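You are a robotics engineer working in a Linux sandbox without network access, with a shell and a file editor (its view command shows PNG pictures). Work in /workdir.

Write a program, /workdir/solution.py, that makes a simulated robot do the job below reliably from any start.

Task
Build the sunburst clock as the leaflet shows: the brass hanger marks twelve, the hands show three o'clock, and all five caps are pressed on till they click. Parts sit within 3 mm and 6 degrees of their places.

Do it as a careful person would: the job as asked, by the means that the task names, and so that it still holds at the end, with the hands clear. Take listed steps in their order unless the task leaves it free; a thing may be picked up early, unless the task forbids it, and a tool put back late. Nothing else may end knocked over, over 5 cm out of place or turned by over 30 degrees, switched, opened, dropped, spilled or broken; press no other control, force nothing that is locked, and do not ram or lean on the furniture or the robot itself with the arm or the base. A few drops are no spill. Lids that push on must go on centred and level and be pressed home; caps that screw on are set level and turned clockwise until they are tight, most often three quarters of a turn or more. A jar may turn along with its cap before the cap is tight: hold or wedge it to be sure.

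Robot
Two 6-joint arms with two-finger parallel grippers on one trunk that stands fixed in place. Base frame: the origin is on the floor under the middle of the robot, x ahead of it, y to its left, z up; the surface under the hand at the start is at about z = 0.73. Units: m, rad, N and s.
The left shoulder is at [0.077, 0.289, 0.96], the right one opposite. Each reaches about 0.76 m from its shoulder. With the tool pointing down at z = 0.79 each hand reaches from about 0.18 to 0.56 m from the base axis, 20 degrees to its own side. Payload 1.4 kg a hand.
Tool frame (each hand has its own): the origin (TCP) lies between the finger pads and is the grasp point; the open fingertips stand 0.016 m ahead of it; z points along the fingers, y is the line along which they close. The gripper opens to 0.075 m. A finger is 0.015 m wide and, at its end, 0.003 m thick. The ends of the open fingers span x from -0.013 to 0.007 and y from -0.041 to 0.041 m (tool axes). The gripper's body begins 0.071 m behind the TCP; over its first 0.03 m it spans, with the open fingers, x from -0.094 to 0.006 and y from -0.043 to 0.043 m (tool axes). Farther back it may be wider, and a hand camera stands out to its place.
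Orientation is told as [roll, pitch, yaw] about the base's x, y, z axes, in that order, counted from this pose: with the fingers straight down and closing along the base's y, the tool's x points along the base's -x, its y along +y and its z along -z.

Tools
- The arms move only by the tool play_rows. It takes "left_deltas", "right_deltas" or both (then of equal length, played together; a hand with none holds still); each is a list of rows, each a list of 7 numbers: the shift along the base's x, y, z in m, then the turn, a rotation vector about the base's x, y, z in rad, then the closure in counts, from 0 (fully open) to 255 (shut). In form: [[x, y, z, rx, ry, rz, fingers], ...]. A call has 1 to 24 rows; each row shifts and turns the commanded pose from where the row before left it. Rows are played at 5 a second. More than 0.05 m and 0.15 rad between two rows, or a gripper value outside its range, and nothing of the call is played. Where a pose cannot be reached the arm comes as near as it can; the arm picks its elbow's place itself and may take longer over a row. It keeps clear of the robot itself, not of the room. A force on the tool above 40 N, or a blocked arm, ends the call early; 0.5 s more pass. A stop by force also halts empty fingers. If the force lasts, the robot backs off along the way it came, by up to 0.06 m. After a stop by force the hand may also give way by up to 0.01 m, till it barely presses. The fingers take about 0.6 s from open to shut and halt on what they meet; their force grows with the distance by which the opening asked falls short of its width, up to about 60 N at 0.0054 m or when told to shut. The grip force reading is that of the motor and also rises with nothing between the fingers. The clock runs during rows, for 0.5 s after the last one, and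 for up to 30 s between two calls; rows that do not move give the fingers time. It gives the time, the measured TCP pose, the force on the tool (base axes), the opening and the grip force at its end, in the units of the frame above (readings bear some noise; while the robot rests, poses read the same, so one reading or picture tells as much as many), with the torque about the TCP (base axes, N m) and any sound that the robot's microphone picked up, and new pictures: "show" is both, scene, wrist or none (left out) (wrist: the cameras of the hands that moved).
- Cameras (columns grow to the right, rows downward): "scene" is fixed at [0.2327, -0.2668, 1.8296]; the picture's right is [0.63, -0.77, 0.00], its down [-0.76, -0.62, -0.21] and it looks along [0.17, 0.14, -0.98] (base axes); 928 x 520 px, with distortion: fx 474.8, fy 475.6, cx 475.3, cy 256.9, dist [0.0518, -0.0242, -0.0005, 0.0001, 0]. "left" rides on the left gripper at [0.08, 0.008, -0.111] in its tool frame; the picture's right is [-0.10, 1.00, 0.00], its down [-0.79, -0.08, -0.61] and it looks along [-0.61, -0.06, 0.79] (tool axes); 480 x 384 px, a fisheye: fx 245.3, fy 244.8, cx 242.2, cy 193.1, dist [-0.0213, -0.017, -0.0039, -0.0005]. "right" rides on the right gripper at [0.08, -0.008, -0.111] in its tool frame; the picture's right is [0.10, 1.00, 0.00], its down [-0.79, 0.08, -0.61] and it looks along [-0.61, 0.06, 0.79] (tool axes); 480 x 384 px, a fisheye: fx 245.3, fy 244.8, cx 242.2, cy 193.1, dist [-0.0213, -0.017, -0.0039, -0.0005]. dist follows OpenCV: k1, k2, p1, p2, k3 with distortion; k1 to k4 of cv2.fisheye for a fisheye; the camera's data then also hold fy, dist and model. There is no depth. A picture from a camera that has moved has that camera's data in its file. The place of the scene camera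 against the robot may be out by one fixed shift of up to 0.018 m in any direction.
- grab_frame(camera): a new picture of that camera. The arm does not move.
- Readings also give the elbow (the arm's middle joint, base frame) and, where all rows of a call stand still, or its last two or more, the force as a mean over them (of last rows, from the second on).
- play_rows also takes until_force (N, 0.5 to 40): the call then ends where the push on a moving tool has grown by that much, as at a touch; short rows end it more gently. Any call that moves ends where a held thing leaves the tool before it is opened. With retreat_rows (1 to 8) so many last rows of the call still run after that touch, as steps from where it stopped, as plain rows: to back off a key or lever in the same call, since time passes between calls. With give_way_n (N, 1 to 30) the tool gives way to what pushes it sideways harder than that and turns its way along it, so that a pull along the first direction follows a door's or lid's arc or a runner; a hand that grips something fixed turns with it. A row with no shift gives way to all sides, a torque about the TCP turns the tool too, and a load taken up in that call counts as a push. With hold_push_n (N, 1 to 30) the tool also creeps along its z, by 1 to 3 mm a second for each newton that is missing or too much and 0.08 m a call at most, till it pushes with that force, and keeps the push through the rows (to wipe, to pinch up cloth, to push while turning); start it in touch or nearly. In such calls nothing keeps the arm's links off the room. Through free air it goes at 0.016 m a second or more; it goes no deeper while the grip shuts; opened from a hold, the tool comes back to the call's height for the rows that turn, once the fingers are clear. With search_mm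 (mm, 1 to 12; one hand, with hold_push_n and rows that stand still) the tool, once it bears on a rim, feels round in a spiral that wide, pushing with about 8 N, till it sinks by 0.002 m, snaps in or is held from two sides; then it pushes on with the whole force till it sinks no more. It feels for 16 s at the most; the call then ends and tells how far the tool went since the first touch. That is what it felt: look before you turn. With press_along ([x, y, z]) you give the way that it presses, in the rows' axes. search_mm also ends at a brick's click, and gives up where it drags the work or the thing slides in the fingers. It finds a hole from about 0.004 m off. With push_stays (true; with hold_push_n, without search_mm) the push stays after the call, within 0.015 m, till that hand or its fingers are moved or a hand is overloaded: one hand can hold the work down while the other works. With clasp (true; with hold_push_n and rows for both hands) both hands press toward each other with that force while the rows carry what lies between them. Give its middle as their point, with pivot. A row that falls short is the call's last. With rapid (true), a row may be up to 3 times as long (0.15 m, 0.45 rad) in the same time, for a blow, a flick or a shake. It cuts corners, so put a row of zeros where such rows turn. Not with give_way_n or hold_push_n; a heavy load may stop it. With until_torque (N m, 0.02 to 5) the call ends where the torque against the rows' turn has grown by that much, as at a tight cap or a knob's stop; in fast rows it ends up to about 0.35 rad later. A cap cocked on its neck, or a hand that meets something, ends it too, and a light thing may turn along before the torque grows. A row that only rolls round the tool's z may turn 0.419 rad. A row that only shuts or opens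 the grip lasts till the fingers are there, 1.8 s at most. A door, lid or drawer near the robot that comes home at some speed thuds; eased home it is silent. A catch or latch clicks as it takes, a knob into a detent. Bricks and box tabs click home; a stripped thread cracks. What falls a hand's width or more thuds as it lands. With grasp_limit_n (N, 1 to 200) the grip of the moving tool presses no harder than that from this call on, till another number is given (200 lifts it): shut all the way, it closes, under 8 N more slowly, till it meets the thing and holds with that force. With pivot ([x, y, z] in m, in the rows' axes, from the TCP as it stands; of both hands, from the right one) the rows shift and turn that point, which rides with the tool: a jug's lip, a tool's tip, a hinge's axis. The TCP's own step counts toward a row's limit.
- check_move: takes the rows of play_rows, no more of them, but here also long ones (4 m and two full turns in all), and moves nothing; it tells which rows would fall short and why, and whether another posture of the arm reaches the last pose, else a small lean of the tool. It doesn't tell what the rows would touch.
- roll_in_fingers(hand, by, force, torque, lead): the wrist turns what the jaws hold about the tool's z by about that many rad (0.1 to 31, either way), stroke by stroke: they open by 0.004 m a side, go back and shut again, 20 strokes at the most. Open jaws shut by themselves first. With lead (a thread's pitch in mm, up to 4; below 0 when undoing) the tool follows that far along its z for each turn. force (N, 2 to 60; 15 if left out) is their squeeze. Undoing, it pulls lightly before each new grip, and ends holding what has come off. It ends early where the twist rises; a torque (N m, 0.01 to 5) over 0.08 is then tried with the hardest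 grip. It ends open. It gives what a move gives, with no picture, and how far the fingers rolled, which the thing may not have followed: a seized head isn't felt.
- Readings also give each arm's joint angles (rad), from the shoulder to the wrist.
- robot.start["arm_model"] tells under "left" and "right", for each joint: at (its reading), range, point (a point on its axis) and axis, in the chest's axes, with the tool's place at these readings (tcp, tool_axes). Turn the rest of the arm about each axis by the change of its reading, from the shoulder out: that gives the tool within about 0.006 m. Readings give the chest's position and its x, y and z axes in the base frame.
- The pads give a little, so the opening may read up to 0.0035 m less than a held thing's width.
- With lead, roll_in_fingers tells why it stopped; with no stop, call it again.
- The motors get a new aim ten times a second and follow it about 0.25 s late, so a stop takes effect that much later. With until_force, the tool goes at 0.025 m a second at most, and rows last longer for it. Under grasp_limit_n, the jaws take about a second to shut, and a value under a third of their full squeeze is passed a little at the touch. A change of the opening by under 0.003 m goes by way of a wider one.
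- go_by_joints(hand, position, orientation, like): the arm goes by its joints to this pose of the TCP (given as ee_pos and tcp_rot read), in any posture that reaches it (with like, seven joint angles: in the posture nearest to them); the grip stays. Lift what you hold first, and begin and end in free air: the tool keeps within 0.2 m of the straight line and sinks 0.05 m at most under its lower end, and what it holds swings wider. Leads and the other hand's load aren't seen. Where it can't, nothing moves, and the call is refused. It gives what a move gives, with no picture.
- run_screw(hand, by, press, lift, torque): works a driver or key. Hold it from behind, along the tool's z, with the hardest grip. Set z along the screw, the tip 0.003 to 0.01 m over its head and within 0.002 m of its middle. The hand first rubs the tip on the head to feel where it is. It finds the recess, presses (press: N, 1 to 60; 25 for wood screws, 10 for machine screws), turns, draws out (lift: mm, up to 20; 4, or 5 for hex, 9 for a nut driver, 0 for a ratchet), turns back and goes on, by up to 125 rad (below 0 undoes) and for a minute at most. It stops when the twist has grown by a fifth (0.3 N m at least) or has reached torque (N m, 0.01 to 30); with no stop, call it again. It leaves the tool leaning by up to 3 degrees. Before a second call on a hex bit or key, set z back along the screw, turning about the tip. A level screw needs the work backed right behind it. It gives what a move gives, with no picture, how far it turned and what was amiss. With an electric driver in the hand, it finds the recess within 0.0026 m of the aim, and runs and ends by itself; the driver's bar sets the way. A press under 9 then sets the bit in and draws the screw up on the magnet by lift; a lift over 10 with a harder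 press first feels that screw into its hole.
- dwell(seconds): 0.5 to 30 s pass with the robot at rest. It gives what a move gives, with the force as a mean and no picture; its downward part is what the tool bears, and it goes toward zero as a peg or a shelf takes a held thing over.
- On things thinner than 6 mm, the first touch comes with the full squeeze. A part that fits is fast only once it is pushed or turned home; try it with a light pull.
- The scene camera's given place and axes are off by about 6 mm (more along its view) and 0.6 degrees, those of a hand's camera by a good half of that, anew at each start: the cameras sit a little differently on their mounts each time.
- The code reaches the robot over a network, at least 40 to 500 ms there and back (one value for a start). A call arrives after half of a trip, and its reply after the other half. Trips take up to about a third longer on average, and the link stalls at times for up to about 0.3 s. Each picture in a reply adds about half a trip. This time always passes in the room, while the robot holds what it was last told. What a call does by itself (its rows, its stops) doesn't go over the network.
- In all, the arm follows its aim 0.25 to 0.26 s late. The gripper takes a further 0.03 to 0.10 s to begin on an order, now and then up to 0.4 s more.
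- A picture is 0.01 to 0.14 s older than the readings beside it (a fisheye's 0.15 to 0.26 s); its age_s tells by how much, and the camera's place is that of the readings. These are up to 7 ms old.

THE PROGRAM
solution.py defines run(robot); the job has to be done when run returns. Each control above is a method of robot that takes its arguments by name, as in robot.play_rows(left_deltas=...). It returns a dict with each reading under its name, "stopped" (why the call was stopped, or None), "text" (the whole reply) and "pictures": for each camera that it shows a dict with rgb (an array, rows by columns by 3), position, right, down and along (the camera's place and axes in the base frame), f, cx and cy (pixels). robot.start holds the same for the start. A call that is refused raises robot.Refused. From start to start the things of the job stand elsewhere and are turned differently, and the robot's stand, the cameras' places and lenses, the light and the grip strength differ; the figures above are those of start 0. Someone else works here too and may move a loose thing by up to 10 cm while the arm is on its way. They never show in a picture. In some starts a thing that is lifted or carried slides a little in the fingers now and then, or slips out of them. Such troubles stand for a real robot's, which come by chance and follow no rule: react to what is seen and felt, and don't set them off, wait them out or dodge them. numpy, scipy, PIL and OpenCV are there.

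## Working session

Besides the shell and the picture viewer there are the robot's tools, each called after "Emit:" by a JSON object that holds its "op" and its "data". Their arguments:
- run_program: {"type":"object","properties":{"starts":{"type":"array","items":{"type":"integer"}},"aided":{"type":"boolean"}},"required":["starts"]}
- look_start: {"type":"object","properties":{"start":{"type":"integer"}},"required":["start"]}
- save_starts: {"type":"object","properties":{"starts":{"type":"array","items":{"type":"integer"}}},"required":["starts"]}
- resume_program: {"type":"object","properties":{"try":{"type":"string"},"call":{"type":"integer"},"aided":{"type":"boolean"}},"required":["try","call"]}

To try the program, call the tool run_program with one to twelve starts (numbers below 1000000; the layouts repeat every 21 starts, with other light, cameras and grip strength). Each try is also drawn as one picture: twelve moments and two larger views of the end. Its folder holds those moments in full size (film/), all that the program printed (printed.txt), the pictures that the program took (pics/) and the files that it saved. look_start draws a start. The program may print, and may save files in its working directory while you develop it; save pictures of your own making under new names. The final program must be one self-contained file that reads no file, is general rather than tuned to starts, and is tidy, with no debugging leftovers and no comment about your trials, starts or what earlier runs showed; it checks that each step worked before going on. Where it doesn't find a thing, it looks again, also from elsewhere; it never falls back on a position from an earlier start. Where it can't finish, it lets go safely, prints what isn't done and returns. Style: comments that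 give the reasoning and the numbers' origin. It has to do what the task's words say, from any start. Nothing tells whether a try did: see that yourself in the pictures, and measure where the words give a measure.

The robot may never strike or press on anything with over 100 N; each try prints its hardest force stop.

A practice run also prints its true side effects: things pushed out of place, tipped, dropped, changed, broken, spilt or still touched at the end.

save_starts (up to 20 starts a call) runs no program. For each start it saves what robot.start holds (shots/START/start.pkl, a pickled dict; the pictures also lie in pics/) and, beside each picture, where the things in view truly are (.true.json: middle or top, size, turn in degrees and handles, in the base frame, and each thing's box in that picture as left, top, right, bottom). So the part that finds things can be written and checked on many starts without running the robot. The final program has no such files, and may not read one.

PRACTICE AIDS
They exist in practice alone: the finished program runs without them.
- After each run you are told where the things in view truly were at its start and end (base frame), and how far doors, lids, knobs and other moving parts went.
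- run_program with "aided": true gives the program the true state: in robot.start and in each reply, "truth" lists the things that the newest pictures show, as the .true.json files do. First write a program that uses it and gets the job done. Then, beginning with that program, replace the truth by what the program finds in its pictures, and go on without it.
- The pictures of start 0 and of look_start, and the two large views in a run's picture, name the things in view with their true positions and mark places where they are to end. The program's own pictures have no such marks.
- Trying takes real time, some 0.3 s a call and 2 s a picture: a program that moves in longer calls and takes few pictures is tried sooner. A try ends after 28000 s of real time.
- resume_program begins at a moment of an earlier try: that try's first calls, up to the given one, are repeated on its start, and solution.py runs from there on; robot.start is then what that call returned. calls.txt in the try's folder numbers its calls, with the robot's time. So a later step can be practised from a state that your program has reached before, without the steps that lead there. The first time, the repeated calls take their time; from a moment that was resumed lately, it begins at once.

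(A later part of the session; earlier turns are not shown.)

```bash
cd /workdir; cat src/60_arm.py src/70_grasps.py src/20_kinematics.py
```

```text
# ---------------------------------------------------------------- moving an arm

FULL_WIDTH = 75 * MM
TIP = shift(MM, 0, FINGER_TIP)  # the middle of the fingertips in the tool's frame


class Trouble(Exception):
    """A step didn't work; the job goes on from a fresh look."""


class Arm:
    """One arm. Poses are true ones, as far as the calibration knows them; `q` are joint angles as read."""

    # A joint only starts once its command leads it by this much, so every move is commanded that much further.
    STICTION = np.array([0.25, 0.8, 0.5, 0.35, 0.3, 0.4]) * DEG
    # Half the play between each motor, where the angle is read, and its link.
    BACKLASH = np.array([0.165, 0.03, 0.02, 0.04, 0.06, 0.03]) * DEG
    STIFFNESS = np.array([75, 75, 70, 12, 9, 9])  # N m / rad, from pressing on the board

    def __init__(self, robot, side):
        self.robot, self.side = robot, side
        self.chain = Chain(robot.start, side)
        self.q, self.snapped = None, False
        self.take(robot.start)
        picture = robot.start["pictures"][side]
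        camera = shift(*picture["position"])
        camera[:3, :3] = Rotation.from_matrix(np.c_[picture["right"], picture["down"], picture["along"]]).as_matrix()
        self.calibration = Calibration(self.chain, inverse(self.reading) @ camera)
        self.command, self.strain, self.closure, self.white = None, np.zeros(6), 0, 1
        self.forget_place()

    def forget_place(self):
        self.correction = np.eye(4)  # what the last picture adds to the calibration near this place
        self.leads = np.outer((-1, 1), self.STICTION)  # backwards and forwards; they change with the posture

    def take(self, reply):
        roll, pitch, yaw = reply[self.side + "_tcp_rot"]
        self.reading = shift(*reply[self.side + "_ee_pos"]) @ rz(yaw) @ ry(pitch) @ rx(roll) @ DOWN
        motors = self.chain.joints(self.reading)
        self.q = motors if self.q is None else np.clip(self.q, motors - self.BACKLASH, motors + self.BACKLASH)
        self.width = reply[self.side + "_width"]
        self.reply = reply
        # A cap snaps as it goes home and pops as it comes off.
        sounds = str(reply.get("heard"))
        home, off = max(sounds.rfind("snap"), sounds.rfind("click")), sounds.rfind("pop")
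        self.snapped = self.snapped if home == off else home > off

    @property
    def pose(self):
        return self.correction @ self.calibration.tool(self.q)

    def joints(self, T):
        return self.calibration.joints(inverse(self.correction) @ T)

    def play(self, rows, **options):
        """Plays steps of the commanded pose with the present closure."""
        # A row may be 0.05 m and 0.15 rad long at most.
        pieces = (np.maximum(norm(rows[:, :3]) / 0.049, norm(rows[:, 3:]) / 0.149) + 1).astype(int)
        # The robot keeps four decimals of a row; what is rounded off goes into the next one, or the command would drift.
        rows = np.diff(np.cumsum(np.repeat(rows / pieces[:, None], pieces, 0), 0).round(4), axis=0, prepend=0)
        rows = np.c_[rows, np.full(len(rows), self.closure)]
        for first in range(0, len(rows), 24):
            self.take(self.robot.play_rows(**{self.side + "_deltas": rows[first:first + 24].tolist()}, **options))
            if self.reply["stopped"] or "out of reach" in self.reply["text"]:
                self.command, self.strain = None, np.zeros(6)
                raise Trouble(f"the {self.side} arm stopped: {self.reply['stopped'] or 'out of reach'}")
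            for row in rows[first:first + 24] if self.command is not None else ():
                self.command = nudge(self.command, row[:6])

    def regain_command(self):
        """After a stop the commanded pose is unknown; a move by joints to where the tool is sets it anew."""
        if self.command is None:
            self.command = self.reading
            turn = Rotation.from_matrix((self.reading @ inverse(DOWN))[:3, :3]).as_euler("xyz")
            with suppress(self.robot.Refused):
                self.take(self.robot.go_by_joints(hand=self.side, position=self.reading[:3, 3].tolist(), orientation=turn.tolist(),
                                                  like=list(self.reply[self.side + "_joint angles"])))
                if self.reply["stopped"]:
                    self.command = self.reading

    def commands_along(self, path, speed):
        """Joint commands that carry the joints along a dense path, easing in and out, with the lead that stiction needs."""
        poses = self.chain.pose(path)
        steps = difference(poses[1:], poses[:-1])
        # A radian counts as 0.2 m, which makes the row's two limits come at about the same speed.
        length = np.r_[0, np.cumsum(np.maximum(norm(steps[:, :3]), 0.2 * norm(steps[:, 3:])) + 1e-9)]
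        count = int(np.ceil(5 * length[-1] / speed)) + (2 if length[-1] > 4 * MM else 0)
        pace = np.minimum(np.minimum(np.arange(count) + 1, count - np.arange(count)), 3)
        places = length[-1] * np.cumsum(pace) / pace.sum()
        now, before = (np.stack([np.interp(at, length, joint) for joint in path.T], -1) for at in (places, places - 0.02))
        return now + self.lead(np.clip((now - before) / (0.04 * DEG), -1, 1))

    def lead(self, way):
        """How far each joint's command has to be ahead of its link to go backwards (-1), stay (0) or go forwards (1)."""
        return self.leads.mean(0) + way * ((self.leads[1] - self.leads[0]) / 2 + self.BACKLASH)

    def send(self, commands):
        poses = np.concatenate([[self.reading if self.command is None else self.command], self.chain.pose(commands)])
        self.play(difference(poses[1:], poses[:-1]))

    def follow(self, *paths, speed=0.14):
        """Goes along joint paths, one after the other."""
        commands = np.vstack([self.commands_along(path, speed) for path in paths])
        self.send(np.vstack([commands, commands[-1]]))

    def jacobian(self, q):
        """The fingertips' shift and turn per radian, a row for each joint."""
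        return difference(self.calibration.tool(q + 1e-6 * np.eye(6)) @ TIP, self.calibration.tool(q) @ TIP) * 1e6

    def line(self, start, end):
        """The joint path on which the fingertips go straight."""
        step = difference(end @ TIP, start @ TIP)
        return self.joints(np.array([nudge(start @ TIP, part * step) for part in np.linspace(0, 1, 16)]) @ inverse(TIP))

    def move(self, target, speed=0.06, force=(0, 0, 0)):
        """Goes straight to a pose. To push with a force there, each joint is commanded on by its torque over its stiffness."""
        path = self.line(self.pose, target)
        if norm(difference(self.correction @ self.calibration.tool(path[-1]), target)[:3]) > 8 * MM or self.chain.margin(path[-1]) < -0.3:
            raise Trouble(f"the {self.side} arm can't get there")
        before, self.strain = self.strain, self.jacobian(path[-1])[:, :3] @ force / self.STIFFNESS
        self.follow(path + np.linspace(before, self.strain, len(path)), speed=speed)

    def miss(self, target):
        return difference(target @ TIP, self.pose @ TIP)[:3]

    def step(self, target, in_free_air=True):
        """A move of millimetres. Each joint that moves lands about 0.1 degrees off, so as few are moved as will do,
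        with a degree of turn counted like a millimetre. In free air their leads are learnt from where they land."""
        weights = np.repeat([1 / MM, 1 / DEG], 3)
        jacobian, error = self.jacobian(self.q) * weights, difference(target @ TIP, self.pose @ TIP) * weights
        chosen = np.array(list(product((0, 1), repeat=6)))[1:]
        turns = chosen * (np.linalg.pinv(jacobian.T * chosen[:, None]) @ error)
        turn = turns[np.argmin(norm(turns @ jacobian - error) ** 2 + chosen @ (0.1 * DEG * norm(jacobian)) ** 2)]
        if abs(turn).max() > 4 * DEG:
            return self.move(target, 0.04)
        way, aim, motors = np.sign(turn), self.q + turn, self.chain.joints(self.reading)
        first = motors + self.lead(way) - way * (self.BACKLASH + 0.15 * DEG)
        last = np.where(way, aim + self.lead(way), first)
        self.strain = np.zeros(6)
        # At the end the leads are taken back, so that the joints rest in the middle of their stiction.
        self.send(np.vstack([np.linspace(first, last, 4), last, last, last - self.lead(way) + self.lead(0) + way * self.BACKLASH]))
        if in_free_air:
            stuck = abs(self.chain.joints(self.reading) - motors) < 0.05 * DEG
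            short = np.where(stuck, way * np.maximum(abs(turn), 0.15 * DEG), 0.5 * (aim - self.q)).clip(-0.25 * DEG, 0.25 * DEG)
            self.leads += short * abs(way) * (0.7 + 0.3 * np.outer((-1, 1), way))
            self.leads = self.leads.clip(*(np.outer((-1, 1), self.STICTION) + limit * DEG for limit in (-0.6, 0.6)))

    def settle(self, target, across, up, tries=4):
        """Steps on till the fingertips are near enough across and in height."""
        for left in range(tries, -1, -1):
            miss = self.miss(target)
            trace("      miss", miss * 1e3)  #DBG
            if norm(miss[:2]) < across and abs(miss[2]) < up:
                return True
            if left:
                self.step(target)
        return False

    def raised(self, T, z):
        """The pose T lifted to the height z, and drawn towards the shoulder as far as the arm's reach asks."""
        inward = np.arange(0, 0.15, 0.003)[:, None] * unit(self.chain.root[:2] - T[:2, 3])
        poses = shift(*inward.T, max(z - T[2, 3], 0)) @ T
        return poses[np.argmax(np.minimum(self.chain.margin(self.joints(poses)), 0.015))]

    def open(self, width):
        closure = round(255 * (1 - min(width / FULL_WIDTH, 1)))
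        if closure != self.closure:
            self.closure = closure
            self.play(np.zeros((1, 6)))

    def grip(self, force):
        # The leads are taken back first, or the joints would creep on by millimetres as the fingers shake them.
        self.send(self.chain.joints(self.reading)[None] + self.lead(0))
        self.closure = 255
        self.play(np.zeros((2, 6)), grasp_limit_n=force)

    def photograph(self):
        view = View(self.robot.grab_frame(camera=self.side)["pictures"][self.side], self.q, self.width)
        view.mask_gripper(self.calibration.mount)
        self.calibration.predict(view)
        view.white = self.white
        return view


# ---------------------------------------------------------------- grasps

def gripper_points():
    """Points on the gripper's outside: x, y, z, the share of the opening that adds to y, and the room asked for."""
    depths = np.array([16, 12, 8, 4.4, -3, -10, -16, -23, -31, -40, -47, -54]) * MM
    front, inner, outer = (np.interp(-depths, -FINGER[:, 0], FINGER[:, k]) for k in (1, 2, 3))
    room = np.interp(-depths, [-0.005, 0.03], [1.2 * MM, 6 * MM])
    finger = [np.c_[x, side * y, depths, np.full(12, side / 2), room] for side in (1, -1)
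              for x, y in ((front, inner), (front, outer), (np.full(12, FINGER_BACK), outer), (front / 2 + 0.003, outer))]
    body = [(x, y, z, 0, 0.008) for x in np.linspace(-0.094, 0.006, 5) for y in (-0.043, 0, 0.043) for z in (-0.071, -0.11)]
    ball = [(x, y, np.cos(angle)) for angle in np.array([35, 65, 95]) * DEG for x, y in circle(np.sin(angle), 8)] + [(0, 0, 1)]
    camera = [(*np.array([0.083, 0, -0.116]) + 0.028 * np.array(point), 0, 0.004) for point in ball]
    bracket = [(x, y, -0.1, 0, 0.02) for x in (0.025, 0.045) for y in (-0.012, 0.012)]
    return np.vstack(finger + [body, camera, bracket])


GRIPPER = gripper_points()


def lowest_point(tool, width):
    local = GRIPPER[:, :3] + np.multiply.outer(width, GRIPPER[:, 3])[..., None] * (0, 1, 0)
    return apply(tool, local)[..., 2].min(-1)


class Obstacles:
    """A map of heights, widened by 2 mm for the fingertips and by 8 mm for the rest of the gripper."""

    def __init__(self, heights):
        self.near, self.wider, self.far = (cv2.dilate(heights, disc(by * MM)) for by in (2, 4, 8))

    def room(self, tools, width, tips=None):
        """Height to spare under the gripper at each pose of the tool."""
        local = GRIPPER[:, :3] + np.multiply.outer(width, GRIPPER[:, 3])[..., None] * (0, 1, 0)
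        points = apply(tools, local)
        at = cells(points)
        below = np.where(GRIPPER[:, 2] > 0, (self.near if tips is None else tips)[at], self.far[at])
        return (points[..., 2] - below - GRIPPER[:, 4]).min(-1)


def pinch(lean, side=0.0):
    """The tool with the middle of its fingertips at the origin, closing along y and leaning towards x."""
    return rx(side) @ ry(-lean) @ DOWN @ shift(-MM, 0, -FINGER_TIP)


def tipped(in_hand):
    """A held part's orientation once the tool has gone from one end of its lean to the other, about 70 degrees."""
    leans_out = inverse(in_hand)[2, 0] < 0
    return pinch((-26 if leans_out else 45) * DEG) @ in_hand


Grasps = namedtuple("Grasps", "pose width fine cost")
LEANS = (-26, -15, -11, -7, -4, 0, 4, 7, 11, 15, 22, 28, 34, 40, 45)
GROUNDED = 1.5  # mm; a grasp planned this low is made with the fingertips resting on the ground, so that height errors don't count


def grasp_table(kind):
    """Ways to hold a part: the tool's pose in its frame, the width held, whether the part can be fitted so, a cost."""
    # Each way: where along the part, the fingertips' height, the turn against the part (degrees), fine, cost.
    if kind in WEDGES:
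        # Maple and walnut are taken near their top, so that the fingers stay above their neighbours on the clock.
        ways = [(-7, z, 0, True, cost) for z, cost in ([(5, 0)] if kind is PADAUK else [(8, 0), (6.7, 0.3)]) + [(10, 0.5)]]
        # Gripped askew by 30 degrees, a wedge jams between the pads' slanted edges and is squeezed out.
        ways += [(x, z, turn, False, abs(x + 4) / 40 + (z > GROUNDED) + (turn / 20) ** 2) for x in (5, -4, -14, -26)
                 for z in (GROUNDED, 6) for turn in (0, 10, -10, 20, -20)]
    elif kind in HANDS:
        # Turned further than 30 degrees the fingers come over the blade, which is 2 mm high.
        ways = [(0, 3 if abs(turn) < 40 else 4.5, turn, abs(turn) < 40, abs(turn) / 40) for turn in range(-75, 91, 15)]
    elif kind is LYING_CAP:
        ways = [(0, GROUNDED, turn, turn == 0, abs(turn) / 20) for turn in (0, 20, -20, 70, -70, 90)]
    elif kind is UPTURNED_CAP:
        ways = [(0, GROUNDED, 0, True, 0)]
    else:
        ways = [(0, 3.2, 0, True, 0), (0, GROUNDED, 0, False, 0)]
    pad = np.array([(x, 0, z) for z in np.arange(16, -11, -0.5) * MM
                    for x in np.linspace(np.interp(z, FINGER[::-1, 0], FINGER[::-1, 1]), FINGER_BACK, 17)])
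    rows = []
    for (x, z, turn, fine, cost), flip, lean in product(ways, [0] if kind.is_round else [0, 180], LEANS):
        if abs(lean) in (4, 11) and not (fine and kind in WEDGES):
            continue
        frame = shift(x * MM) @ rz((turn + flip) * DEG)
        touching = apply(pinch(lean * DEG), pad)
        lift = z * MM - touching[:, 2].min()
        touching = (touching + (0, 0, lift))[touching[:, 2] + lift < kind.height]
        # The pads, which may lean, are set with the middle of what touches at the chosen place.
        along = (touching[:, 0].min() + touching[:, 0].max()) / 2 * (kind in WEDGES or kind is kind.upright and abs(lean) > 25)
        solid = apply(inverse(frame), kind.tops[kind.tops[:, 2] > z * MM])
        across = solid[abs(solid[:, 0]) < np.ptp(touching[:, 0]) / 2, 1]
        width = np.ptp(across) + MM
        # A wedge is pinched only where the pads end towards its wide end. Held by less than 3 mm there, it is squeezed out.
        outward = touching[:, 0] * np.cos(flip * DEG)
        shortfall = max(0, 4.4 - (kind.height - touching[outward > outward.max() - 5 * MM, 2].min()) / MM) * (kind in WEDGES)
        for side in (0,) if fine and kind in WEDGES else (0, -10, 10):
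            pose = frame @ shift(-along, (across.min() + across.max()) / 2, lift + (width / 2 + 0.002) * abs(np.sin(side * DEG))) \
                @ pinch(lean * DEG, side * DEG)
            depth = kind.height - touching[abs(touching[:, 0] - along) < 3 * MM, 2].min(initial=1) - width * abs(np.sin(side * DEG))
            if kind is kind.upright:
                # A shallow grip, or one that has to press, holds only with the fingers nearly upright.
                most = 15 if fine and kind in (*INLAYS, CAP) else 30
                suits, price = abs(lean) <= most, (lean / 45) ** 2 if z == GROUNDED else (lean / 30) ** 2 + 1.5 * (abs(lean) == most)
            else:
                suits, price = not -25 < lean < 35 and tipped(inverse(pose))[2, :3] @ kind.crown > kind.crown[2] + 0.5, 0
            if width < FULL_WIDTH - 8 * MM and depth > 2 * MM and shortfall < 1.4:
                price += cost + abs(side) / 7 + max(2 * shortfall, 4 - depth / MM)
                # Fingers that lean far lose a wedge unless they take it level and near its middle.
                price += 4 * (kind in WEDGES and lean > 30 and (x < -10 or side != 0))
                rows.append((pose, width, fine and side == 0 and suits, price))
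    return Grasps(*map(np.array, zip(*rows)))


def is_grounded(grasp, width):
    return lowest_point(grasp, width) < (GROUNDED + 0.7) * MM


def turned(kind, pose):
    """The poses at which a part looks the same."""
    return pose @ rz(np.arange(0, 360, 15) * DEG if kind.is_round else np.zeros(1))


def effort(arm, tools, rise, care=0.3):
    """A cost for reaching poses of the tool and for rising from them. It grows towards the joints' limits and the trunk,
    and, by the care that the work needs, as the elbow stretches: the tool's height then scatters more and more."""
    q = arm.joints(tools)
    margin = np.minimum(arm.chain.margin(q), arm.chain.margin(arm.joints(shift(z=rise) @ tools)))
    # The robot keeps the camera and the gripper's body 0.18 m ahead of its middle, and the camera off the forearm.
    ends = apply(tools, np.array([(0.09, 0, -0.111), (-0.1, 0, -0.09)]))
    margin = np.minimum(margin, 5 * np.maximum(ends[..., 0] - 0.195, abs(ends[..., 1]) - 0.36).min(-1))
    margin = np.minimum(margin, 2.8 - q[..., 2] + q[..., 3])
    scatter = (0.6 / np.sin(np.clip(q[..., 2], 0.2, np.pi / 2))) ** 4
    return np.where(margin > 0.02, 0.08 / (np.maximum(margin, 0) + 0.03) + np.minimum(care * scatter, 6), np.inf)


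def pick_costs(arm, poses, grasps, obstacles):
    """For each way of holding a part and each of its equal poses: the cost of picking it so, and the opening to come with."""
    tools = poses @ grasps.pose[:, None]
    grounded = is_grounded(grasps.pose, grasps.width)[:, None]
    cost = effort(arm, tools, 15 * MM, np.where(grounded, 0.1, np.where(grasps.fine[:, None], 1.5, 0.3))) + grasps.cost[:, None]
    ok = np.isfinite(cost)
    tools[..., 2, 3] += 2 * MM * grounded  # the ground is no obstacle to these, even if the part seems a little lower than it is
    tools, width = tools[ok], np.broadcast_to(grasps.width[:, None], ok.shape)[ok]
    extra, opening = np.full(len(tools), np.inf), np.zeros(cost.shape)
    closes = obstacles.room(tools, width) > 0
    # A wide opening and room beside the fingers forgive more.
    for gap, tips, price in ((3.5 * MM, obstacles.near, 1.6), (3.5 * MM, obstacles.wider, 0.8), (7 * MM, obstacles.wider, 0)):
        wide = np.minimum(width + 2 * gap, FULL_WIDTH)
        fits = closes & (obstacles.room(tools, wide, tips) > 0)
        extra[fits] = price
        opening[ok] = np.where(fits, wide, opening[ok])
    cost[ok] += extra
    return cost, opening


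def place_costs(arm, poses, in_hand, width, obstacles, rise, care):
    """The cost of leaving a part at poses (second axis), for each way it is held (first axis)."""
    tools = poses @ inverse(in_hand)[:, None]
    cost = effort(arm, tools, rise, care)
    ok = np.isfinite(cost)
    width = np.broadcast_to(np.reshape(width, (-1, 1)), ok.shape)[ok]
    cost[ok] += np.where(np.minimum(obstacles.room(tools[ok], width), obstacles.room(tools[ok], width + 8 * MM)) > 0, 0, np.inf)
    return cost


def shoves(kind):
    """Ways to shove a part, in its frame: the point of its outline that is pushed, the direction, and its poses at every 5 mm."""
    ways = [(kind.middle, shift(*step), 27) for step in circle(5 * MM, 16)]
    # Pushed near one end, a wedge turns about the other.
    ways += [(np.array([x, 0]), shift(pivot) @ rz(sign * 5 * MM / (x - pivot)) @ shift(-pivot), 16)
             for x, pivot in np.array([(-42, 17), (8, -60)]) * MM for sign in (1, -1) if kind in WEDGES]
    for start, step, count in ways:
        direction = unit(apply(step, np.r_[start, 0])[:2] - start)
        line = start - np.arange(80)[:, None] * MM * direction
        yield line[kind.shape.top(line) > 0][-1], direction, np.array([np.linalg.matrix_power(step, n) for n in range(count)])


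def touch_poses(arm, point):
    """Poses at which the shut fingertips touch a level surface at a point, with a cost that grows with their lean."""
    lean, roll = np.array(list(product(range(0, 60, 5), range(-90, 91, 30)))).T * DEG
    outward = point[:2] - arm.chain.root[:2]
    tools = rz(np.arctan2(outward[1], outward[0])) @ ry(-lean) @ rz(roll) @ DOWN
    tips = apply(tools, GRIPPER[GRIPPER[:, 2] == GRIPPER[:, 2].max(), :3])
    lowest = np.exp(-(tips[..., 2:] - tips[..., 2:].min(1, keepdims=True)) / (0.3 * MM))
    return shift(*(point - (tips * lowest).sum(1) / lowest.sum(1)).T) @ tools, (lean / 0.7) ** 2


# ---------------------------------------------------------------- kinematics

class Chain:
    """Closed-form kinematics of one arm, with its sizes taken from robot.start["arm_model"].

    Joints: azimuth, shoulder, elbow (0 when stretched), wrist pitch, wrist side, roll.
    """

    def __init__(self, start, side):
        model = start["arm_model"][side]
        real = [0, 1, 3, 4, 5, 6]
        point = np.array(model["point"])[real] + start["chest position"]
        axis = np.array(model["axis"])[real]
        tool = shift(*(np.array(model["tcp"]) + start["chest position"]))
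        tool[:3, :3] = np.array(model["tool_axes"]).T
        # The side and roll axes cross in the wrist's middle.
        wrist = point[5] + axis[5] * ((point[4] - point[5]) @ axis[5])
        self.root = np.r_[point[0, :2], point[1, 2]]
        self.offset = norm(point[1] - self.root)
        self.links = norm(np.diff([point[1], point[2], point[3], wrist], axis=0))
        self.tcp = -apply(inverse(tool), wrist)
        at = self.joints(tool)
        spare = np.array(model["range"])[real] - np.array(model["at"])[real, None]
        half = np.diff(spare)[:, 0] / 2
        self.low = np.r_[-2.0, at[1], 0.0, at[3], -half[4:]] + spare[:, 0] * [0, 1, 0, 1, 0, 0]
        self.high = np.r_[2.0, at[1:4] + spare[1:4, 1], half[4:]]

    def pose(self, q):
        q = np.moveaxis(q, -1, 0)
        T = shift(*self.root) @ rz(q[0]) @ shift(self.offset)
        for angle, length in zip(q[1:4], self.links):
            T = T @ ry(angle) @ shift(z=length)
        return T @ rx(q[4]) @ rz(q[5]) @ shift(*self.tcp)

    def joints(self, T):
        """Elbow-up joint angles; out of reach the elbow comes out below 0."""
        wrist = apply(T, -self.tcp) - self.root
        azimuth = np.arctan2(wrist[..., 1], wrist[..., 0])
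        R = rz(-azimuth) @ T
        pitch = np.arctan2(R[..., 0, 2], R[..., 2, 2]) % (2 * np.pi)
        a, b, c = self.links
        r = np.hypot(wrist[..., 0], wrist[..., 1]) - self.offset - c * np.sin(pitch)
        z = wrist[..., 2] - c * np.cos(pitch)
        cosine = (r * r + z * z - a * a - b * b) / (2 * a * b)
        elbow = np.where(cosine > 1, 1 - cosine, np.arccos(np.clip(cosine, -1, 1)))
        shoulder = np.arctan2(r, z) - np.arctan2(b * np.sin(elbow), a + b * np.cos(elbow))
        return np.stack([azimuth, shoulder, elbow, pitch - shoulder - elbow,
                         -np.arcsin(np.clip(R[..., 1, 2], -1, 1)), np.arctan2(R[..., 1, 0], R[..., 1, 1])], -1)

    def margin(self, q):
        """Least distance of a joint from its limits; the elbow is kept a further 0.2 rad off the stretched arm."""
        return np.minimum(q - self.low - [0, 0, 0.2, 0, 0, 0], self.high - q).min(-1)
```

```bash
cd /workdir; cat src/50_world.py
```

```text
# ---------------------------------------------------------------- the table top as a map

CELL = 2 * MM
MAP_CORNER = np.array([0.12, -0.88])
MAP = np.stack(np.mgrid[:380, :660], -1) * CELL + MAP_CORNER  # the middle of each cell


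def cells(points):
    index = np.clip(((points[..., :2] - MAP_CORNER) / CELL + 0.5).astype(int), 0, np.array(MAP.shape[:2]) - 1)
    return index[..., 0], index[..., 1]


def window(points, margin):
    """The part of the map round some points."""
    low, high = cells(points.min(0) - margin), cells(points.max(0) + margin)
    return slice(low[0], high[0] + 1), slice(low[1], high[1] + 1)


def disc(radius):
    return cv2.getStructuringElement(cv2.MORPH_ELLIPSE, (2 * round(radius / CELL) + 1,) * 2)


def paint(heights, shape, pose):
    """Raises a map of heights to the top of a shape."""
    area = window(apply(pose, np.vstack(shape.solids)), CELL)
    top = shape.moved(pose).top(MAP[area].reshape(-1, 2))
    heights[area] = np.maximum(heights[area], top.reshape(heights[area].shape))


def resting_poses(kind, pose, heights):
    """How a part can lie near a place: on the facet of the ground's hull that is under its middle.

    Close to a step the middle may be on either side, so the facets 8 mm round it count as well.
    """
    level = shift(*pose[:2, 3]) @ rz(heading(pose))
    ground = np.c_[kind.footprint, heights[cells(apply(level, at_height(kind.footprint, 0)))]]
    planes = ConvexHull(np.vstack([ground, np.r_[kind.middle, 0]])).equations
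    planes = planes[planes[:, 2] > 0.5]
    poses = []
    for point in kind.middle + np.vstack([(0, 0), circle(min(8 * MM, kind.radius / 3), 6)]) if len(planes) else []:
        z = -(planes[:, :2] @ point + planes[:, 3]) / planes[:, 2]
        normal, along = planes[z.argmin(), :3], np.cross((0, 1, 0), planes[z.argmin(), :3])
        tilted = shift(*point, z.min())
        tilted[:3, :3] = np.c_[unit(along), np.cross(normal, unit(along)), normal]
        tilted = level @ tilted @ shift(*-point)
        if all(norm(tilted[:3, 2] - other[:3, 2]) > 3 * DEG for other in poses):
            poses.append(tilted)
    return poses


# ---------------------------------------------------------------- finding things

# Tints and their spread, as those of the kinds; shadows spread the brightness.
SURROUNDINGS = {"board": ((0, 0, -0.1), (0.035, 0.03, 0.3)), "table": ((0.17, -0.19, 0.08), (0.03, 0.035, 0.2)),
                "base": ((0.24, -0.30, 0), (0.04, 0.05, 0.3)), "paper": ((0.06, -0.03, 0.2), (0.035, 0.04, 0.2)),
                "gleam": ((0.2, -0.75, 0.1), (0.05, 0.12, 0.25))}


def likeness(colours):
    """For colours relative to the board's, the probability of each kind's tint and of each of the surroundings."""
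    level = np.log(np.maximum(colours, 0) + 0.03).astype(np.float32)
    tint = np.stack([level[..., 0] - level[..., 1], level[..., 2] - level[..., 1], level[..., 1] - 0.03])
    density = {}
    for name, (mean, sigma) in {**SURROUNDINGS, **{kind: kind.tint for kind in KINDS if kind is not MINUTE_HAND}}.items():
        distance = sum(((part - m) / s) ** 2 for part, m, s in zip(tint, mean, sigma))
        density[name] = (1 + distance / 6) ** -4.5 * float(1e-4 / np.prod(sigma))
    total = sum(density.values()) + 2e-4
    density[MINUTE_HAND] = density[HOUR_HAND]
    density[CAP] = density[CAP] + density.pop("gleam")
    # In bright light maple is as pale as table or paper, or burns out to the board's hue.
    density["pale"] = density[MAPLE] + density["table"] + density["paper"] + density["board"] * (colours[..., 1] > 1.25)
    return {name: value / total for name, value in density.items()}


def mosaic(views, heights):
    """The colours on a surface as seen from above, each cell mostly from the view that is nearest and steepest."""
    colours, total = np.zeros(MAP.shape[:2] + (3,), np.float32), np.full(MAP.shape[:2], 1e-9, np.float32)
    for view in views:
        area = window(view.pose[None, :3, 3], 0.42)
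        points = np.dstack([MAP[area], heights[area]])
        sight, pixels = view.pose[:3, 3] - points, view.project(points)
        steepness = sight[..., 2] / norm(sight)
        weight = view.shows(pixels) * (steepness > 0.45) * steepness ** 8 / norm(sight) ** 4
        colours[area] += weight[..., None] * view.colours(pixels) / view.white
        total[area] += weight
    return colours / total[..., None], total > 1e-6


def match_outline(kind, share, allowed, least=0.27):
    """Level poses at which a map of a kind's likeness is high inside the kind's outline and low just outside."""
    hints = (cv2.blur(share, (3, 3) if kind.radius < 0.02 else (5, 5)) > least) & allowed
    count, labels = cv2.connectedComponents(cv2.dilate(hints.astype(np.uint8), disc(8 * MM)))
    half = int(kind.radius / CELL) + 5
    turns = [0.0] if kind.is_round else np.arange(0, 360, 10) * DEG
    templates = []
    for turn in turns:
        inside = np.zeros((2 * half + 1,) * 2, np.float32)
        inside[tuple(((kind.footprint - kind.middle) @ rz(turn)[:2, :2].T / CELL + half).round().astype(int).T)] = 1
        ring = cv2.dilate(inside, disc(8 * MM)) - cv2.dilate(inside, disc(2 * MM))
        templates.append(inside / inside.sum() - ring / ring.sum())
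    found = []
    for label in range(1, count):
        blob = labels == label
        if (hints & blob).sum() * CELL ** 2 < 0.2 * len(kind.footprint) * (1.5 * MM) ** 2:
            continue
        area = window(MAP[blob], kind.radius / 2)
        scores = np.array([cv2.filter2D(share[area], -1, template, borderType=cv2.BORDER_REPLICATE)
                           for template in templates]) * (blob & allowed)[area]
        while scores.max() > least:
            turn, i, j = np.unravel_index(scores.argmax(), scores.shape)
            found.append((scores.max(), shift(*MAP[area][i, j]) @ rz(turns[turn]) @ shift(*-kind.middle)))
            scores[:, norm(MAP[area] - MAP[area][i, j]) < max(0.55 * kind.radius, 11 * MM)] = 0
    return found


def side_contrast(view, pose):
    """How much brighter a wedge's top is than what lies beside it (as a logarithm), on the side where that is least."""
    radius = np.linspace(25, 95, 15) * MM
    contrasts = []
    for side in (1, -1):
        inner, outer = (view.project(apply(pose, at_height(np.c_[radius - PIN_CIRCLE, side * (wedge_half_width(radius) + by)], WEDGE_THICK)))
                        for by in (-2.5 * MM, 2.5 * MM))
        ratio = (view.colours(inner)[:, 2].clip(0) + 8) / (view.colours(outer)[:, 2].clip(0) + 8)
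        shown = view.shows(inner) & view.shows(outer)
        contrasts += [np.log(np.median(ratio[shown]))] if shown.sum() > 3 else []
    return min(contrasts, default=1)


def outline_of(mask, smallest):
    """The convex hull of the largest patch of a mask, once everything thinner than `smallest` is gone."""
    opened = cv2.morphologyEx(mask.astype(np.uint8), cv2.MORPH_OPEN, disc(smallest / 2))
    count, labels, sizes, _ = cv2.connectedComponentsWithStats(cv2.dilate(opened, disc(smallest)))
    hull = np.zeros(mask.shape, np.uint8)
    if count > 1:
        patch = (labels == 1 + sizes[1:, cv2.CC_STAT_AREA].argmax()) * opened
        cv2.fillConvexPoly(hull, cv2.convexHull(cv2.findNonZero(patch)), 1)
    return hull > 0


def hole_contrast(view, top):
    """How much darker the middle of a cap's top is than the ring round it, in units of that ring's unevenness."""
    middles = top + at_height(np.mgrid[-2:3, -2:3].reshape(2, -1).T * 0.75 * MM, 0)[:, None]
    ring, hole = (np.log(view.colours(view.project(middles + at_height(points, 0))).mean(-1).clip(0) + 8)
                  for points in (circle(5.2 * MM, 16), np.vstack([circle(2 * MM, 8), circle(MM, 4)])))
    level = np.median(ring, 1, keepdims=True)
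    return (np.percentile(level - hole, 70, axis=1) / (abs(ring - level).mean(1) + 0.05)).max()


class Part:
    def __init__(self, kind, pose, quality=1.0):
        self.kind, self.pose, self.quality = kind, pose, quality
        self.fitted = self.is_home = self.doubted = False  # done with; heard or felt to be down; wouldn't go on its pin
        self.moves, self.tried = 0, []  # how often it was laid out, and the grasps tried since

    @property
    def middle(self):
        return apply(self.pose, np.r_[self.kind.middle, self.kind.height / 2])

    def overlap(self, other):
        """The share of this part's volume that another part claims too."""
        inner = apply(inverse(other.pose) @ self.pose, self.kind.tops[::3] * (1, 1, 0.5))
        return ((other.kind.shape.top(inner[:, :2]) > inner[:, 2]) & (inner[:, 2] > -MM)).mean()


class World:
    """What is known of the table top: the fixed things as a map of heights, and the parts."""

    def __init__(self, board):
        self.board = self.clock = board
        self.parts, self.former, self.seats = [], [], []
        self.block_bonus = dict.fromkeys(HANDS, 0.15)  # a hand is most likely on its block till it has been gripped
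        local = apply(inverse(board), at_height(MAP.reshape(-1, 2), 0)).reshape(MAP.shape[:2] + (3,))
        self.board_depth, self.base_distance = board_depth(local), norm(local[..., :2])
        self.ground = np.where(self.board_depth > 0, BOARD_TOP, TABLE)
        for radius, height in ((BASE_RADIUS, RIM_TOP), (RIM_RADIUS, FLOOR)):
            self.ground[self.base_distance < radius] = BOARD_TOP + height
        self.fixed, self.in_play = self.ground.copy(), np.ones(MAP.shape[:2], bool)
        self.unexplained = ~self.in_play  # ground that doesn't look bare, though no part is known there
        self.landmarks = board_shape() + base_shape()

    def white(self, views):
        """The board's colour as one camera sees it; all tints are relative to it."""
        colours, seen = mosaic(views, self.ground)
        return np.median(colours[seen & (self.board_depth > 0.01) & (self.base_distance > 0.14)], 0)

    def learn_surroundings(self, views):
        """Finds the table's outline, the leaflet, the cloth, and the hanger that marks twelve."""
        colours, seen = mosaic(views, self.ground)
        share = {name: value * seen for name, value in likeness(colours).items()}
        table = outline_of((share["table"] + share[MAPLE] > 0.5) | (self.board_depth > 0), 0.03)
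        leaflet = outline_of((share["paper"] > 0.7) & (MAP[..., 0] > self.board[0, 3] + 0.2), 0.012)
        # The cloth has the colour of brass, but is wider than any cap.
        yellow = cv2.morphologyEx((share[CAP] > 0.4).astype(np.uint8), cv2.MORPH_CLOSE, disc(2 * MM))
        cloth = cv2.morphologyEx(cv2.morphologyEx(yellow, cv2.MORPH_OPEN, disc(10 * MM)), cv2.MORPH_CLOSE, disc(0.04)) > 0
        # The leaflet leans back by 32 degrees from its foot; 1.8 is a little steeper. Cleats ring the base.
        self.fixed += np.minimum(1.8 * CELL * np.cumsum(leaflet, 0), 0.26) + 0.01 * leaflet + 0.03 * cloth
        self.fixed[(self.base_distance > BASE_RADIUS) & (self.base_distance < 0.128)] = BOARD_TOP + 0.011
        # The tall and short pins tell the clock's angle up to a quarter turn, and the hanger tells the quarter.
        pins, prior = pins_shape(), spread([0.7 * MM] * 3, [0.1 * DEG] * 2, 3 * DEG)
        nearest = sorted(views, key=lambda view: -len(view.outline(pins, self.board)[0]) / norm(view.pose[:3, 3] - self.board[:3, 3]))[:6]
        trials = [[fit_edges(view, pins, self.board @ rz(turn), prior, [(self.landmarks, self.board)]) for view in nearest]
                  for turn in np.arange(0, 90, 6) * DEG]
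        fits = max(trials, key=lambda fits: np.average([fit.support for fit in fits], weights=[fit.count + 1 for fit in fits]))
        quarters = self.board @ rz(np.median([heading(inverse(self.board) @ fit.pose) for fit in fits]) + np.arange(4) * np.pi / 2)
        self.clock = quarters[share[CAP][cells(apply(quarters, at_height(circle(3 * MM, 8) + (0.126, 0), 0)))].sum(1).argmax()]
        self.landmarks += pins.moved(inverse(self.board) @ self.clock)
        for thing in [base_shape()] + [prism(circle(2.5 * MM, 8), FLOOR, SHORT_PIN if hour % 3 else TALL_PIN)
                                       .moved(hour_frame(hour) @ shift(PIN_CIRCLE)) for hour in range(12)]:
            paint(self.fixed, thing, self.clock)
        hanger = norm(MAP - apply(self.clock, np.array([0.123, 0, 0]))[:2]) < 0.016
        self.in_play = table & ~leaflet & ~cloth & ~hanger & (self.board_depth > -0.3)
        plain = np.where(self.board_depth > 0, share["board"] * (colours[..., 1] < 1.25), share["table"] + share["base"] + share[MAPLE]) > 0.3
        self.unexplained = cv2.morphologyEx((~plain & seen).astype(np.uint8), cv2.MORPH_OPEN, disc(4 * MM)) > 0

    def on_base(self, part):
        return self.base_distance[cells(part.middle)] < BASE_RADIUS

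    def heights(self, without=()):
        heights = self.fixed.copy()
        for part in self.parts:
            if part not in without:
                paint(heights, part.kind.shape, part.pose)
        return heights

    def blockers(self, point, without=()):
        """What may hide something at a point."""
        return [(part.kind.shape, part.pose) for part in self.parts if part not in without
                and norm(part.middle - point) < 0.14] + [(self.landmarks, self.board)]

    def clearest(self, views, kind, pose):
        """The views, the best for seeing a part first."""
        def worth(view):
            outline = apply(pose, at_height(kind.footprint[::7], kind.height))
            sight = view.pose[:3, 3] - pose[:3, 3]
            return view.shows(view.project(outline)).mean() ** 3 * sight[2] / norm(sight) ** 3
        return sorted(views, key=worth, reverse=True)

    def locate(self, kind, pose, view, sigma, without=()):
        """The part of a kind that lies near a pose, with a quality from 0 to 1: its edges' support, if its tint is right.
        Seen at a slant a top may gleam in any colour, so the tint counts little for a part that is known already."""
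        ground = self.ground if self.base_distance[cells(pose[:3, 3])] > 0.16 else self.heights(without)
        blockers = self.blockers(pose[:3, 3], without)
        for sigma in (sigma, 1.5 * MM):
            # A cap is too small for its size in the picture to tell its height.
            prior = spread([sigma] * 2, (0.5 if kind.upright is CAP else 1.2) * MM, [1.5 * DEG] * 2, 1e-4 if kind.is_round else sigma / kind.radius)
            poses = resting_poses(kind, pose, ground)
            starts = [(lying, 0) for lying in poses]
            # On its pin a part lies lower than the map of heights allows; that is likelier than lying askew on top.
            starts += [(seat @ rz(heading(pose) - heading(seat)), 0.1) for other, seat in self.seats
                       if other is kind and norm(seat[:2, 3] - pose[:2, 3]) < 8 * MM]
            if kind in HANDS:
                starts += [(shift(*pose[:2, 3], self.ground[cells(pose[:3, 3])] + BLOCK) @ rz(heading(pose)), self.block_bonus[kind])]
            fits = [(fit_edges(view, kind.shape, lying, prior, blockers), bonus) for lying, bonus in starts]
            fit = max(fits, key=lambda item: item[0].support + item[1], default=[Fit(pose, prior, 0.0, 0)])[0]
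            pose = fit.pose
        known = any(part in self.parts for part in without)
        quality = fit.support * np.clip((self.tinted(kind, pose, view) or 0) / 0.5, 0.8 * known, 1)
        # The table can be as pale as maple, and the board's edge and a shadow make half a wedge's outline.
        if kind is MAPLE:
            quality *= np.clip(side_contrast(view, pose) / 0.12, 0.45, 1)
        return Part(kind, pose, quality)

    def locate_askew(self, part, view):
        """A part that has fallen onto pins or other parts may lie at any tilt. So free a fit always scores a little higher."""
        kind, blockers, fits = part.kind, self.blockers(part.middle, [part]), []
        starts = [part.pose] + resting_poses(kind, part.pose, self.ground)[:1] + resting_poses(kind, part.pose, self.heights([part]))[:2]
        for pose in [shift(*step) @ start for start in starts for step in np.vstack([(0, 0), circle(8 * MM, 5)])]:
            for sigma in (4 * MM, 2 * MM):
                fit = fit_edges(view, kind.shape, pose, spread([sigma] * 3, [sigma / kind.radius] * 3), blockers)
                pose = fit.pose
            fits.append(fit)
        fit = max(fits, key=lambda fit: fit.support)
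        return Part(kind, fit.pose, (fit.support - 0.09) * min((self.tinted(kind, fit.pose, view) or 0) / 0.5, 1))

    def relocate(self, part, view):
        """A known part as a view shows it. Its place is searched more widely, and a cap is tried in every posture."""
        found = [self.locate(part.kind, part.pose, view, 2.5 * MM, [part])]
        if found[0].quality < 0.62 and (found[0].quality > 0.15 or part in self.parts):
            middle = shift(*part.middle)
            motions = [shift(*step) for step in circle(5 * MM, 5)]
            if found[0].quality < 0.4 and part in self.parts:
                motions += [shift(*step) for step in circle(11 * MM, 7)]
                motions += [middle @ rz(turn * DEG) @ inverse(middle) for turn in (-24, -12, 12, 24) if not part.kind.is_round]
            found += [self.locate(part.kind, motion @ part.pose, view, 2.5 * MM, [part]) for motion in motions]
        best = max(found, key=lambda seen: seen.quality - 8 * norm(seen.middle - part.middle))
        if best.quality < 0.55 and part.kind in WEDGES + [ROSETTE] and (part in self.parts or self.on_base(part)):
            best = max(best, self.locate_askew(part, view), key=lambda seen: seen.quality)
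        if part.kind.upright is CAP and best.quality > 0.3:
            centre = shift(*best.middle[:2], part.pose[2, 3]) @ rz(heading(part.pose))
            others = [(kind, turn) for kind in CAP.postures for turn in ([0] if kind.is_round else np.arange(8) * np.pi / 4)]
            found = [best] + [self.locate(kind, centre @ rz(turn), view, 1.5 * MM, [part]) for kind, turn in others]
            trace("   postures", best.middle * 1e3, np.array([seen.quality * 100 for seen in found]))  #DBG
            # An upturned cap's edges are faint, but its hole tells it. A cap rarely lies on its side, unless it was laid so.
            hole = max(hole_contrast(view, apply(seen.pose, np.r_[0, 0, CAP.height])) for seen in found[1:3])
            bonus = {CAP: 0.09 - 0.06 * part.doubted, UPTURNED_CAP: 0.13 + hole / 40, LYING_CAP: 0.16 * (part.kind is LYING_CAP)}
            trace("   hole", hole)  #DBG
            best = max(found, key=lambda seen: seen.quality + bonus[seen.kind])
            # From afar or at a slant the postures look alike.
            sight = view.pose[:3, 3] - best.middle
            if best.kind is not part.kind and (norm(sight) > 0.2 or sight[2] < 0.62 * norm(sight)):
                best = Part(part.kind, shift(*(best.middle - part.middle)[:2]) @ part.pose, best.quality)
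        return best

    def clash(self, part, without=None):
        """True if a part seems to lie where another one is."""
        return any(max(part.overlap(other), other.overlap(part)) > 0.3 for other in self.parts
                   if other is not without and norm(other.middle - part.middle) < 0.1)

    def forget(self, part):
        if part in self.parts:
            self.parts.remove(part)
            self.former.append(part)

    def forget_moved(self, view, blockers):
        """Drops the loose parts whose places are plainly empty in a view."""
        eye = view.pose[:3, 3]
        for part in [part for part in self.parts if not part.fitted]:
            sight = eye - part.middle
            if norm(sight) < 0.3 and sight[2] > 0.6 * norm(sight) and part.kind.upright is not CAP:
                share = self.tinted(part.kind, part.pose, view, 0.9)
                hidden = any(shape.hides(apply(inverse(place), eye), apply(inverse(place), part.middle[None]))[0]
                             for shape, place in blockers + self.blockers(part.middle, [part]))
                if share is not None and share < 0.15 and not hidden and self.locate(part.kind, part.pose, view, 2.5 * MM, [part]).quality < 0.4:
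                    trace("   gone", part.kind.name, part.middle * 1e3)  #DBG
                    self.forget(part)

    def tinted(self, kind, pose, view, least=0.4):
        """The share of a part's top that has the right tint, or None if too little of it is in the picture."""
        pixels = view.project(apply(pose, kind.tops[::3]))
        shown = view.shows(pixels)
        if shown.mean() < least:
            return None
        share = likeness(view.colours(pixels[shown]) / view.white)
        return share["pale" if kind is MAPLE else kind.upright].mean()

    def missing(self, kind):
        return kind.count - sum(part.kind.upright is kind for part in self.parts)

    def search(self, views, least):
        """Adds the parts that aren't known yet, as far as these views show them with the least quality."""
        surface = self.ground.copy()
        for part in self.parts:
            if part.fitted:
                paint(surface, part.kind.shape, part.pose)
        colours, seen = mosaic(views, surface + 0.01)
        share = likeness(colours)
        # Maple is told from the table by being brighter than its surroundings.
        brighter = cv2.morphologyEx(np.log(np.maximum(colours[..., 2], 0.03)), cv2.MORPH_TOPHAT, disc(24 * MM))
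        share[MAPLE] = share["pale"] * np.clip(brighter / 0.25 - 0.2, 0, 1)
        # Highlights and reflections eat into a cap's brass.
        share[CAP] = np.maximum(share[CAP], 0.7 * cv2.dilate(share[CAP], disc(2 * MM)))
        found = []
        for kind in filter(self.missing, KINDS):
            taken = np.zeros(surface.shape)
            for part in self.parts:
                if part.kind.tint is kind.tint:
                    paint(taken, part.kind.shape, part.pose)
            open_ground = seen & self.in_play & (cv2.dilate(taken, disc(2 * MM)) == 0)
            matches = match_outline(kind, share[kind].astype(np.float32), open_ground)
            # Sunlit patches of the table give many hints of maple.
            for _, pose in sorted(matches, key=lambda match: -match[0])[:self.missing(kind) + (12 if kind is MAPLE else 4)]:
                trace("   match", kind.name, pose[:2, 3] * 1e3, _)  #DBG
                pose[2, 3] = surface[cells(pose[:3, 3])]
                parts = [self.relocate(Part(kind, pose), view) for view in self.clearest(views, kind, pose)[:2]]
                found.append(max(parts, key=lambda part: part.quality + 0.2 * (part is parts[0])))
                found[-1].quality = np.mean([part.quality for part in parts])
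        for part in sorted(found, key=lambda part: -part.quality):
            trace("   found", part.kind.name, part.middle * 1e3, round(part.quality, 2), self.clash(part))  #DBG
            if part.quality > least and self.missing(part.kind.upright) and not self.clash(part):
                self.parts.append(part)
                self.unexplained &= norm(MAP - part.middle[:2]) > part.kind.radius + 0.012
                # What has been tried on a part still counts when it is found again.
                for old in self.former:
                    if old.kind.upright is part.kind.upright and norm(old.middle - part.middle) < 0.015:
                        part.tried, part.moves, part.doubted = old.tried, old.moves, old.doubted
```

```bash
cd /workdir; sed -n 244,268p src/80_job.py; cat exp/lg.sh exp/dbg.py exp/sel.py exp/rec.py exp/build.sh exp/final.sh; ls runs | tail -14; cat exp/ed.py
```

```text
            total = costs + np.minimum(onward, aside)[:, None] + 0.7 * (arm is not self.active)
            n, k = np.unravel_index(total.argmin(), total.shape)
            plans.append(Plan(total[n, k], part, arm, grasps[n, k], table.width[n], openings[n, k], table.fine[n],
                              upright and onward[n] < aside, costs[n, k]))
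        return min(plans, key=lambda plan: plan.cost, default=Plan(np.inf, part, *[None] * 6, np.inf))

    def advance(self, kind, goals):
        """One move towards fitting a part of a kind; a goal that is reached leaves the list."""
        if not self.loose(kind):
            self.find(kind)
        if not self.loose(kind):
            raise Trouble(f"no loose {kind.name} is to be seen")
        for part, (n, goal) in product(self.loose(kind), enumerate(goals)):
            if is_over(part, goal) and self.is_down(part, goal):
                trace("DONE", kind.name, goal.name, difference(part.pose, goal.pose) * SC)  #DBG
                part.fitted, part.pose = True, shift(*goal.pose[:3, 3]) @ rz(heading(part.pose))
                return goals.pop(n)
        # A part that has gone astray on the clock comes first, and one that was seen poorly comes last.
        astray = [part for part in self.loose(kind) if self.world.on_base(part)]
        plan = min((self.plan(part, goals) for part in astray or self.loose(kind)),
                   key=lambda plan: min(plan.cost, 30) + 6 * max(0, 0.5 - plan.part.quality))
        if plan.risk > 6 and self.set_free(plan):
            return
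        if np.isinf(plan.cost):
            self.last_place = plan.part.middle
#!/bin/bash
# lg.sh RUN [from_call to_call] [pattern]
awk -F'|' -v a=${2:-0} -v b=${3:-99999} '$1>=a && $1<=b' /workdir/runs/$1/log.txt | grep -E "${4:-PICK|FIT|LAY|seat|TROUBLE|SHOVE|DONE}" | sed 's/  */ /g; s/\[ /[/g; s/ wedge//; s/\. / /g; s/\.\]/]/g' | cut -c1-${W:-150}


# ---- development only
import os,sys
np.set_printoptions(precision=1,suppress=True,linewidth=200)
LOGF=open('log.txt','w') if '_start' in os.getcwd() else None
STATE={}
SC=np.r_[[1e3]*3,[1/DEG]*3]
def trace(*a):
    r=STATE.get('robot')
    if LOGF or STATE.get('loud'): print(*(['%d|%d'%(r.calls,r.clock)] if r else []),*[round(float(x),2) if isinstance(x,(float,np.floating)) else x for x in a],file=LOGF or sys.stdout,flush=True)
def snap(view,name,items=(),point=None,half=100,sc=3):
    if not LOGF: return
    im=cv2.resize(np.ascontiguousarray(view.rgb[:,:,::-1]),None,fx=sc,fy=sc,interpolation=cv2.INTER_CUBIC)
    for sh,T,bl in items:
        for u in view.outline(sh,T,bl)[1]: cv2.circle(im,tuple(np.round(((u+.5)*sc-.5)*8).astype(int).tolist()),6,(0,255,0),-1,cv2.LINE_AA,3)
    u=np.clip((view.project(np.array(point))*sc).astype(int),half*sc,[im.shape[1]-half*sc,im.shape[0]-half*sc]); h=half*sc
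    os.makedirs('s',exist_ok=True); cv2.imwrite('s/%04d_%s.jpg'%(STATE['robot'].calls,name),im[u[1]-h:u[1]+h,u[0]-h:u[0]+h])


# ---- development only: a part of the job, chosen by the start's number
import json
SEL = json.load(open('/workdir/exp/sel.json')).get(os.getcwd().split('start')[-1], {})
_steps = leaflet_steps
def leaflet_steps(clock):
    s = _steps(clock)
    if not SEL: return s
    return [(k, [g[i] for i in pick]) for (k, g), pick in zip(s, SEL['steps']) if pick]
_loose = Builder.loose
def loose(self, kind):
    parts = _loose(self, kind)
    if getattr(self, 'only', None): return [p for p in parts if p is self.only or p not in self.others]
    if SEL.get('hard') and len(parts) > 1:
        busy = [p for p in parts if getattr(p, 'chosen', False)]
        if not busy:
            p = max(parts, key=lambda p: (p.kind is not p.kind.upright) + min(norm(p.middle[:2] - a.chain.root[:2]) for a in self.arms)); p.chosen = True
            busy = [p]
        return busy
    return parts
Builder.loose = loose
_play = Arm.play
def play(self, rows, **o):
    if STATE['robot'].clock > SEL.get('until', 900 if SEL else 2400): raise SystemExit('time')
    return _play(self, rows, **o)
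Arm.play = play
_survey = Builder.survey
def survey(self):
    _survey(self)
    if not SEL.get('far'): return
    # bring the riskiest parts in, without fitting them
    steps = _steps(self.world.clock)
    for part in sorted(self.world.parts, key=lambda p: -self.plan(p, []).risk)[:SEL['far']]:
        kind = part.kind.upright; goals = [g for k, g in steps if k is kind][0]
        self.only, self.others = part, list(self.world.parts)
        for n in range(7):
            try:
                if not self.loose(kind): self.find(kind, 3)
                if not self.loose(kind): trace('FAR lost'); break
                plan = min((self.plan(p, goals) for p in self.loose(kind)), key=lambda p: p.cost)
                if plan.direct and plan.cost < 3.5: trace('FAR ok', n); break
                self.advance(kind, goals)
            except Trouble as e:
                trace('TROUBLE', e); self.recover()
        else: trace('FAR failed')
    self.only = None
Builder.survey = survey


# ---- development only: records every call and reply so that a run can be replayed offline
class Recorder:
    def __init__(self, robot):
        import pickle
        self._robot, self._file, self._dump = robot, open('log.pkl', 'wb'), pickle.dump
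        self.Refused, self.start = robot.Refused, robot.start
        self.truth = robot.start.get('truth'); self.calls = 0; self.clock = 0
        self._save('start', {}, robot.start)

    def _save(self, name, kw, reply):
        if isinstance(reply, dict):
            reply = dict(reply)
            reply['pictures'] = {k: dict(p, rgb=int(p['rgb'].sum())) for k, p in (reply.get('pictures') or {}).items()}
        self._dump((name, kw, reply), self._file); self._file.flush()

    def __getattr__(self, name):
        def call(**kw):
            self.calls += 1
            try:
                reply = getattr(self._robot, name)(**kw)
            except self.Refused as e:
                self._save(name, kw, str(e)); raise
            self._save(name, kw, reply)
            self.truth = reply.get('truth') or self.truth; self.clock = reply.get('clock', self.clock)
            return reply
        return call


_run = run


def run(robot):
    import time
    cv2.setNumThreads(1)
    try:
        STATE['robot']=Recorder(robot); _run(STATE['robot'])
    except SystemExit as e:
        print("cut off", e)
    finally:
        print('cpu %.0f' % time.process_time())
#!/bin/bash
# build.sh [extra files]: concatenates src and the extras into solution.py
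cd /workdir; cat src/[0-9]*.py "$@" > solution.py; python3 -c "import ast;ast.parse(open('solution.py').read())"
#!/bin/bash
# builds the clean solution.py
cd /workdir; cat src/[0-9]*.py | grep -v '#DBG$' > solution.py; python3 -c "import ast;ast.parse(open('solution.py').read())"; grep -n "trace(\|snap(\|DBG" solution.py; wc -l solution.py
022_start7
022_start9
023_start0
023_start10
023_start12
023_start13
023_start15
023_start16
023_start18
023_start19
023_start20
023_start5
023_start6
023_start9
def sub(path,a,b,n=1):
    s=open(path).read(); assert s.count(a)>=1,(path,a[:60]); open(path,'w').write(s.replace(a,b,n))
def between(path,a,b,new):
    s=open(path).read(); i=s.index(a); j=s.index(b,i); open(path,'w').write(s[:i]+new+s[j:])
G,KI,SH,M,V,C,W,A,R,J=['/workdir/src/'+n+'.py' for n in '10_geometry 20_kinematics 30_shapes 35_models 40_vision 45_calibration 50_world 60_arm 70_grasps 80_job'.split()]
```

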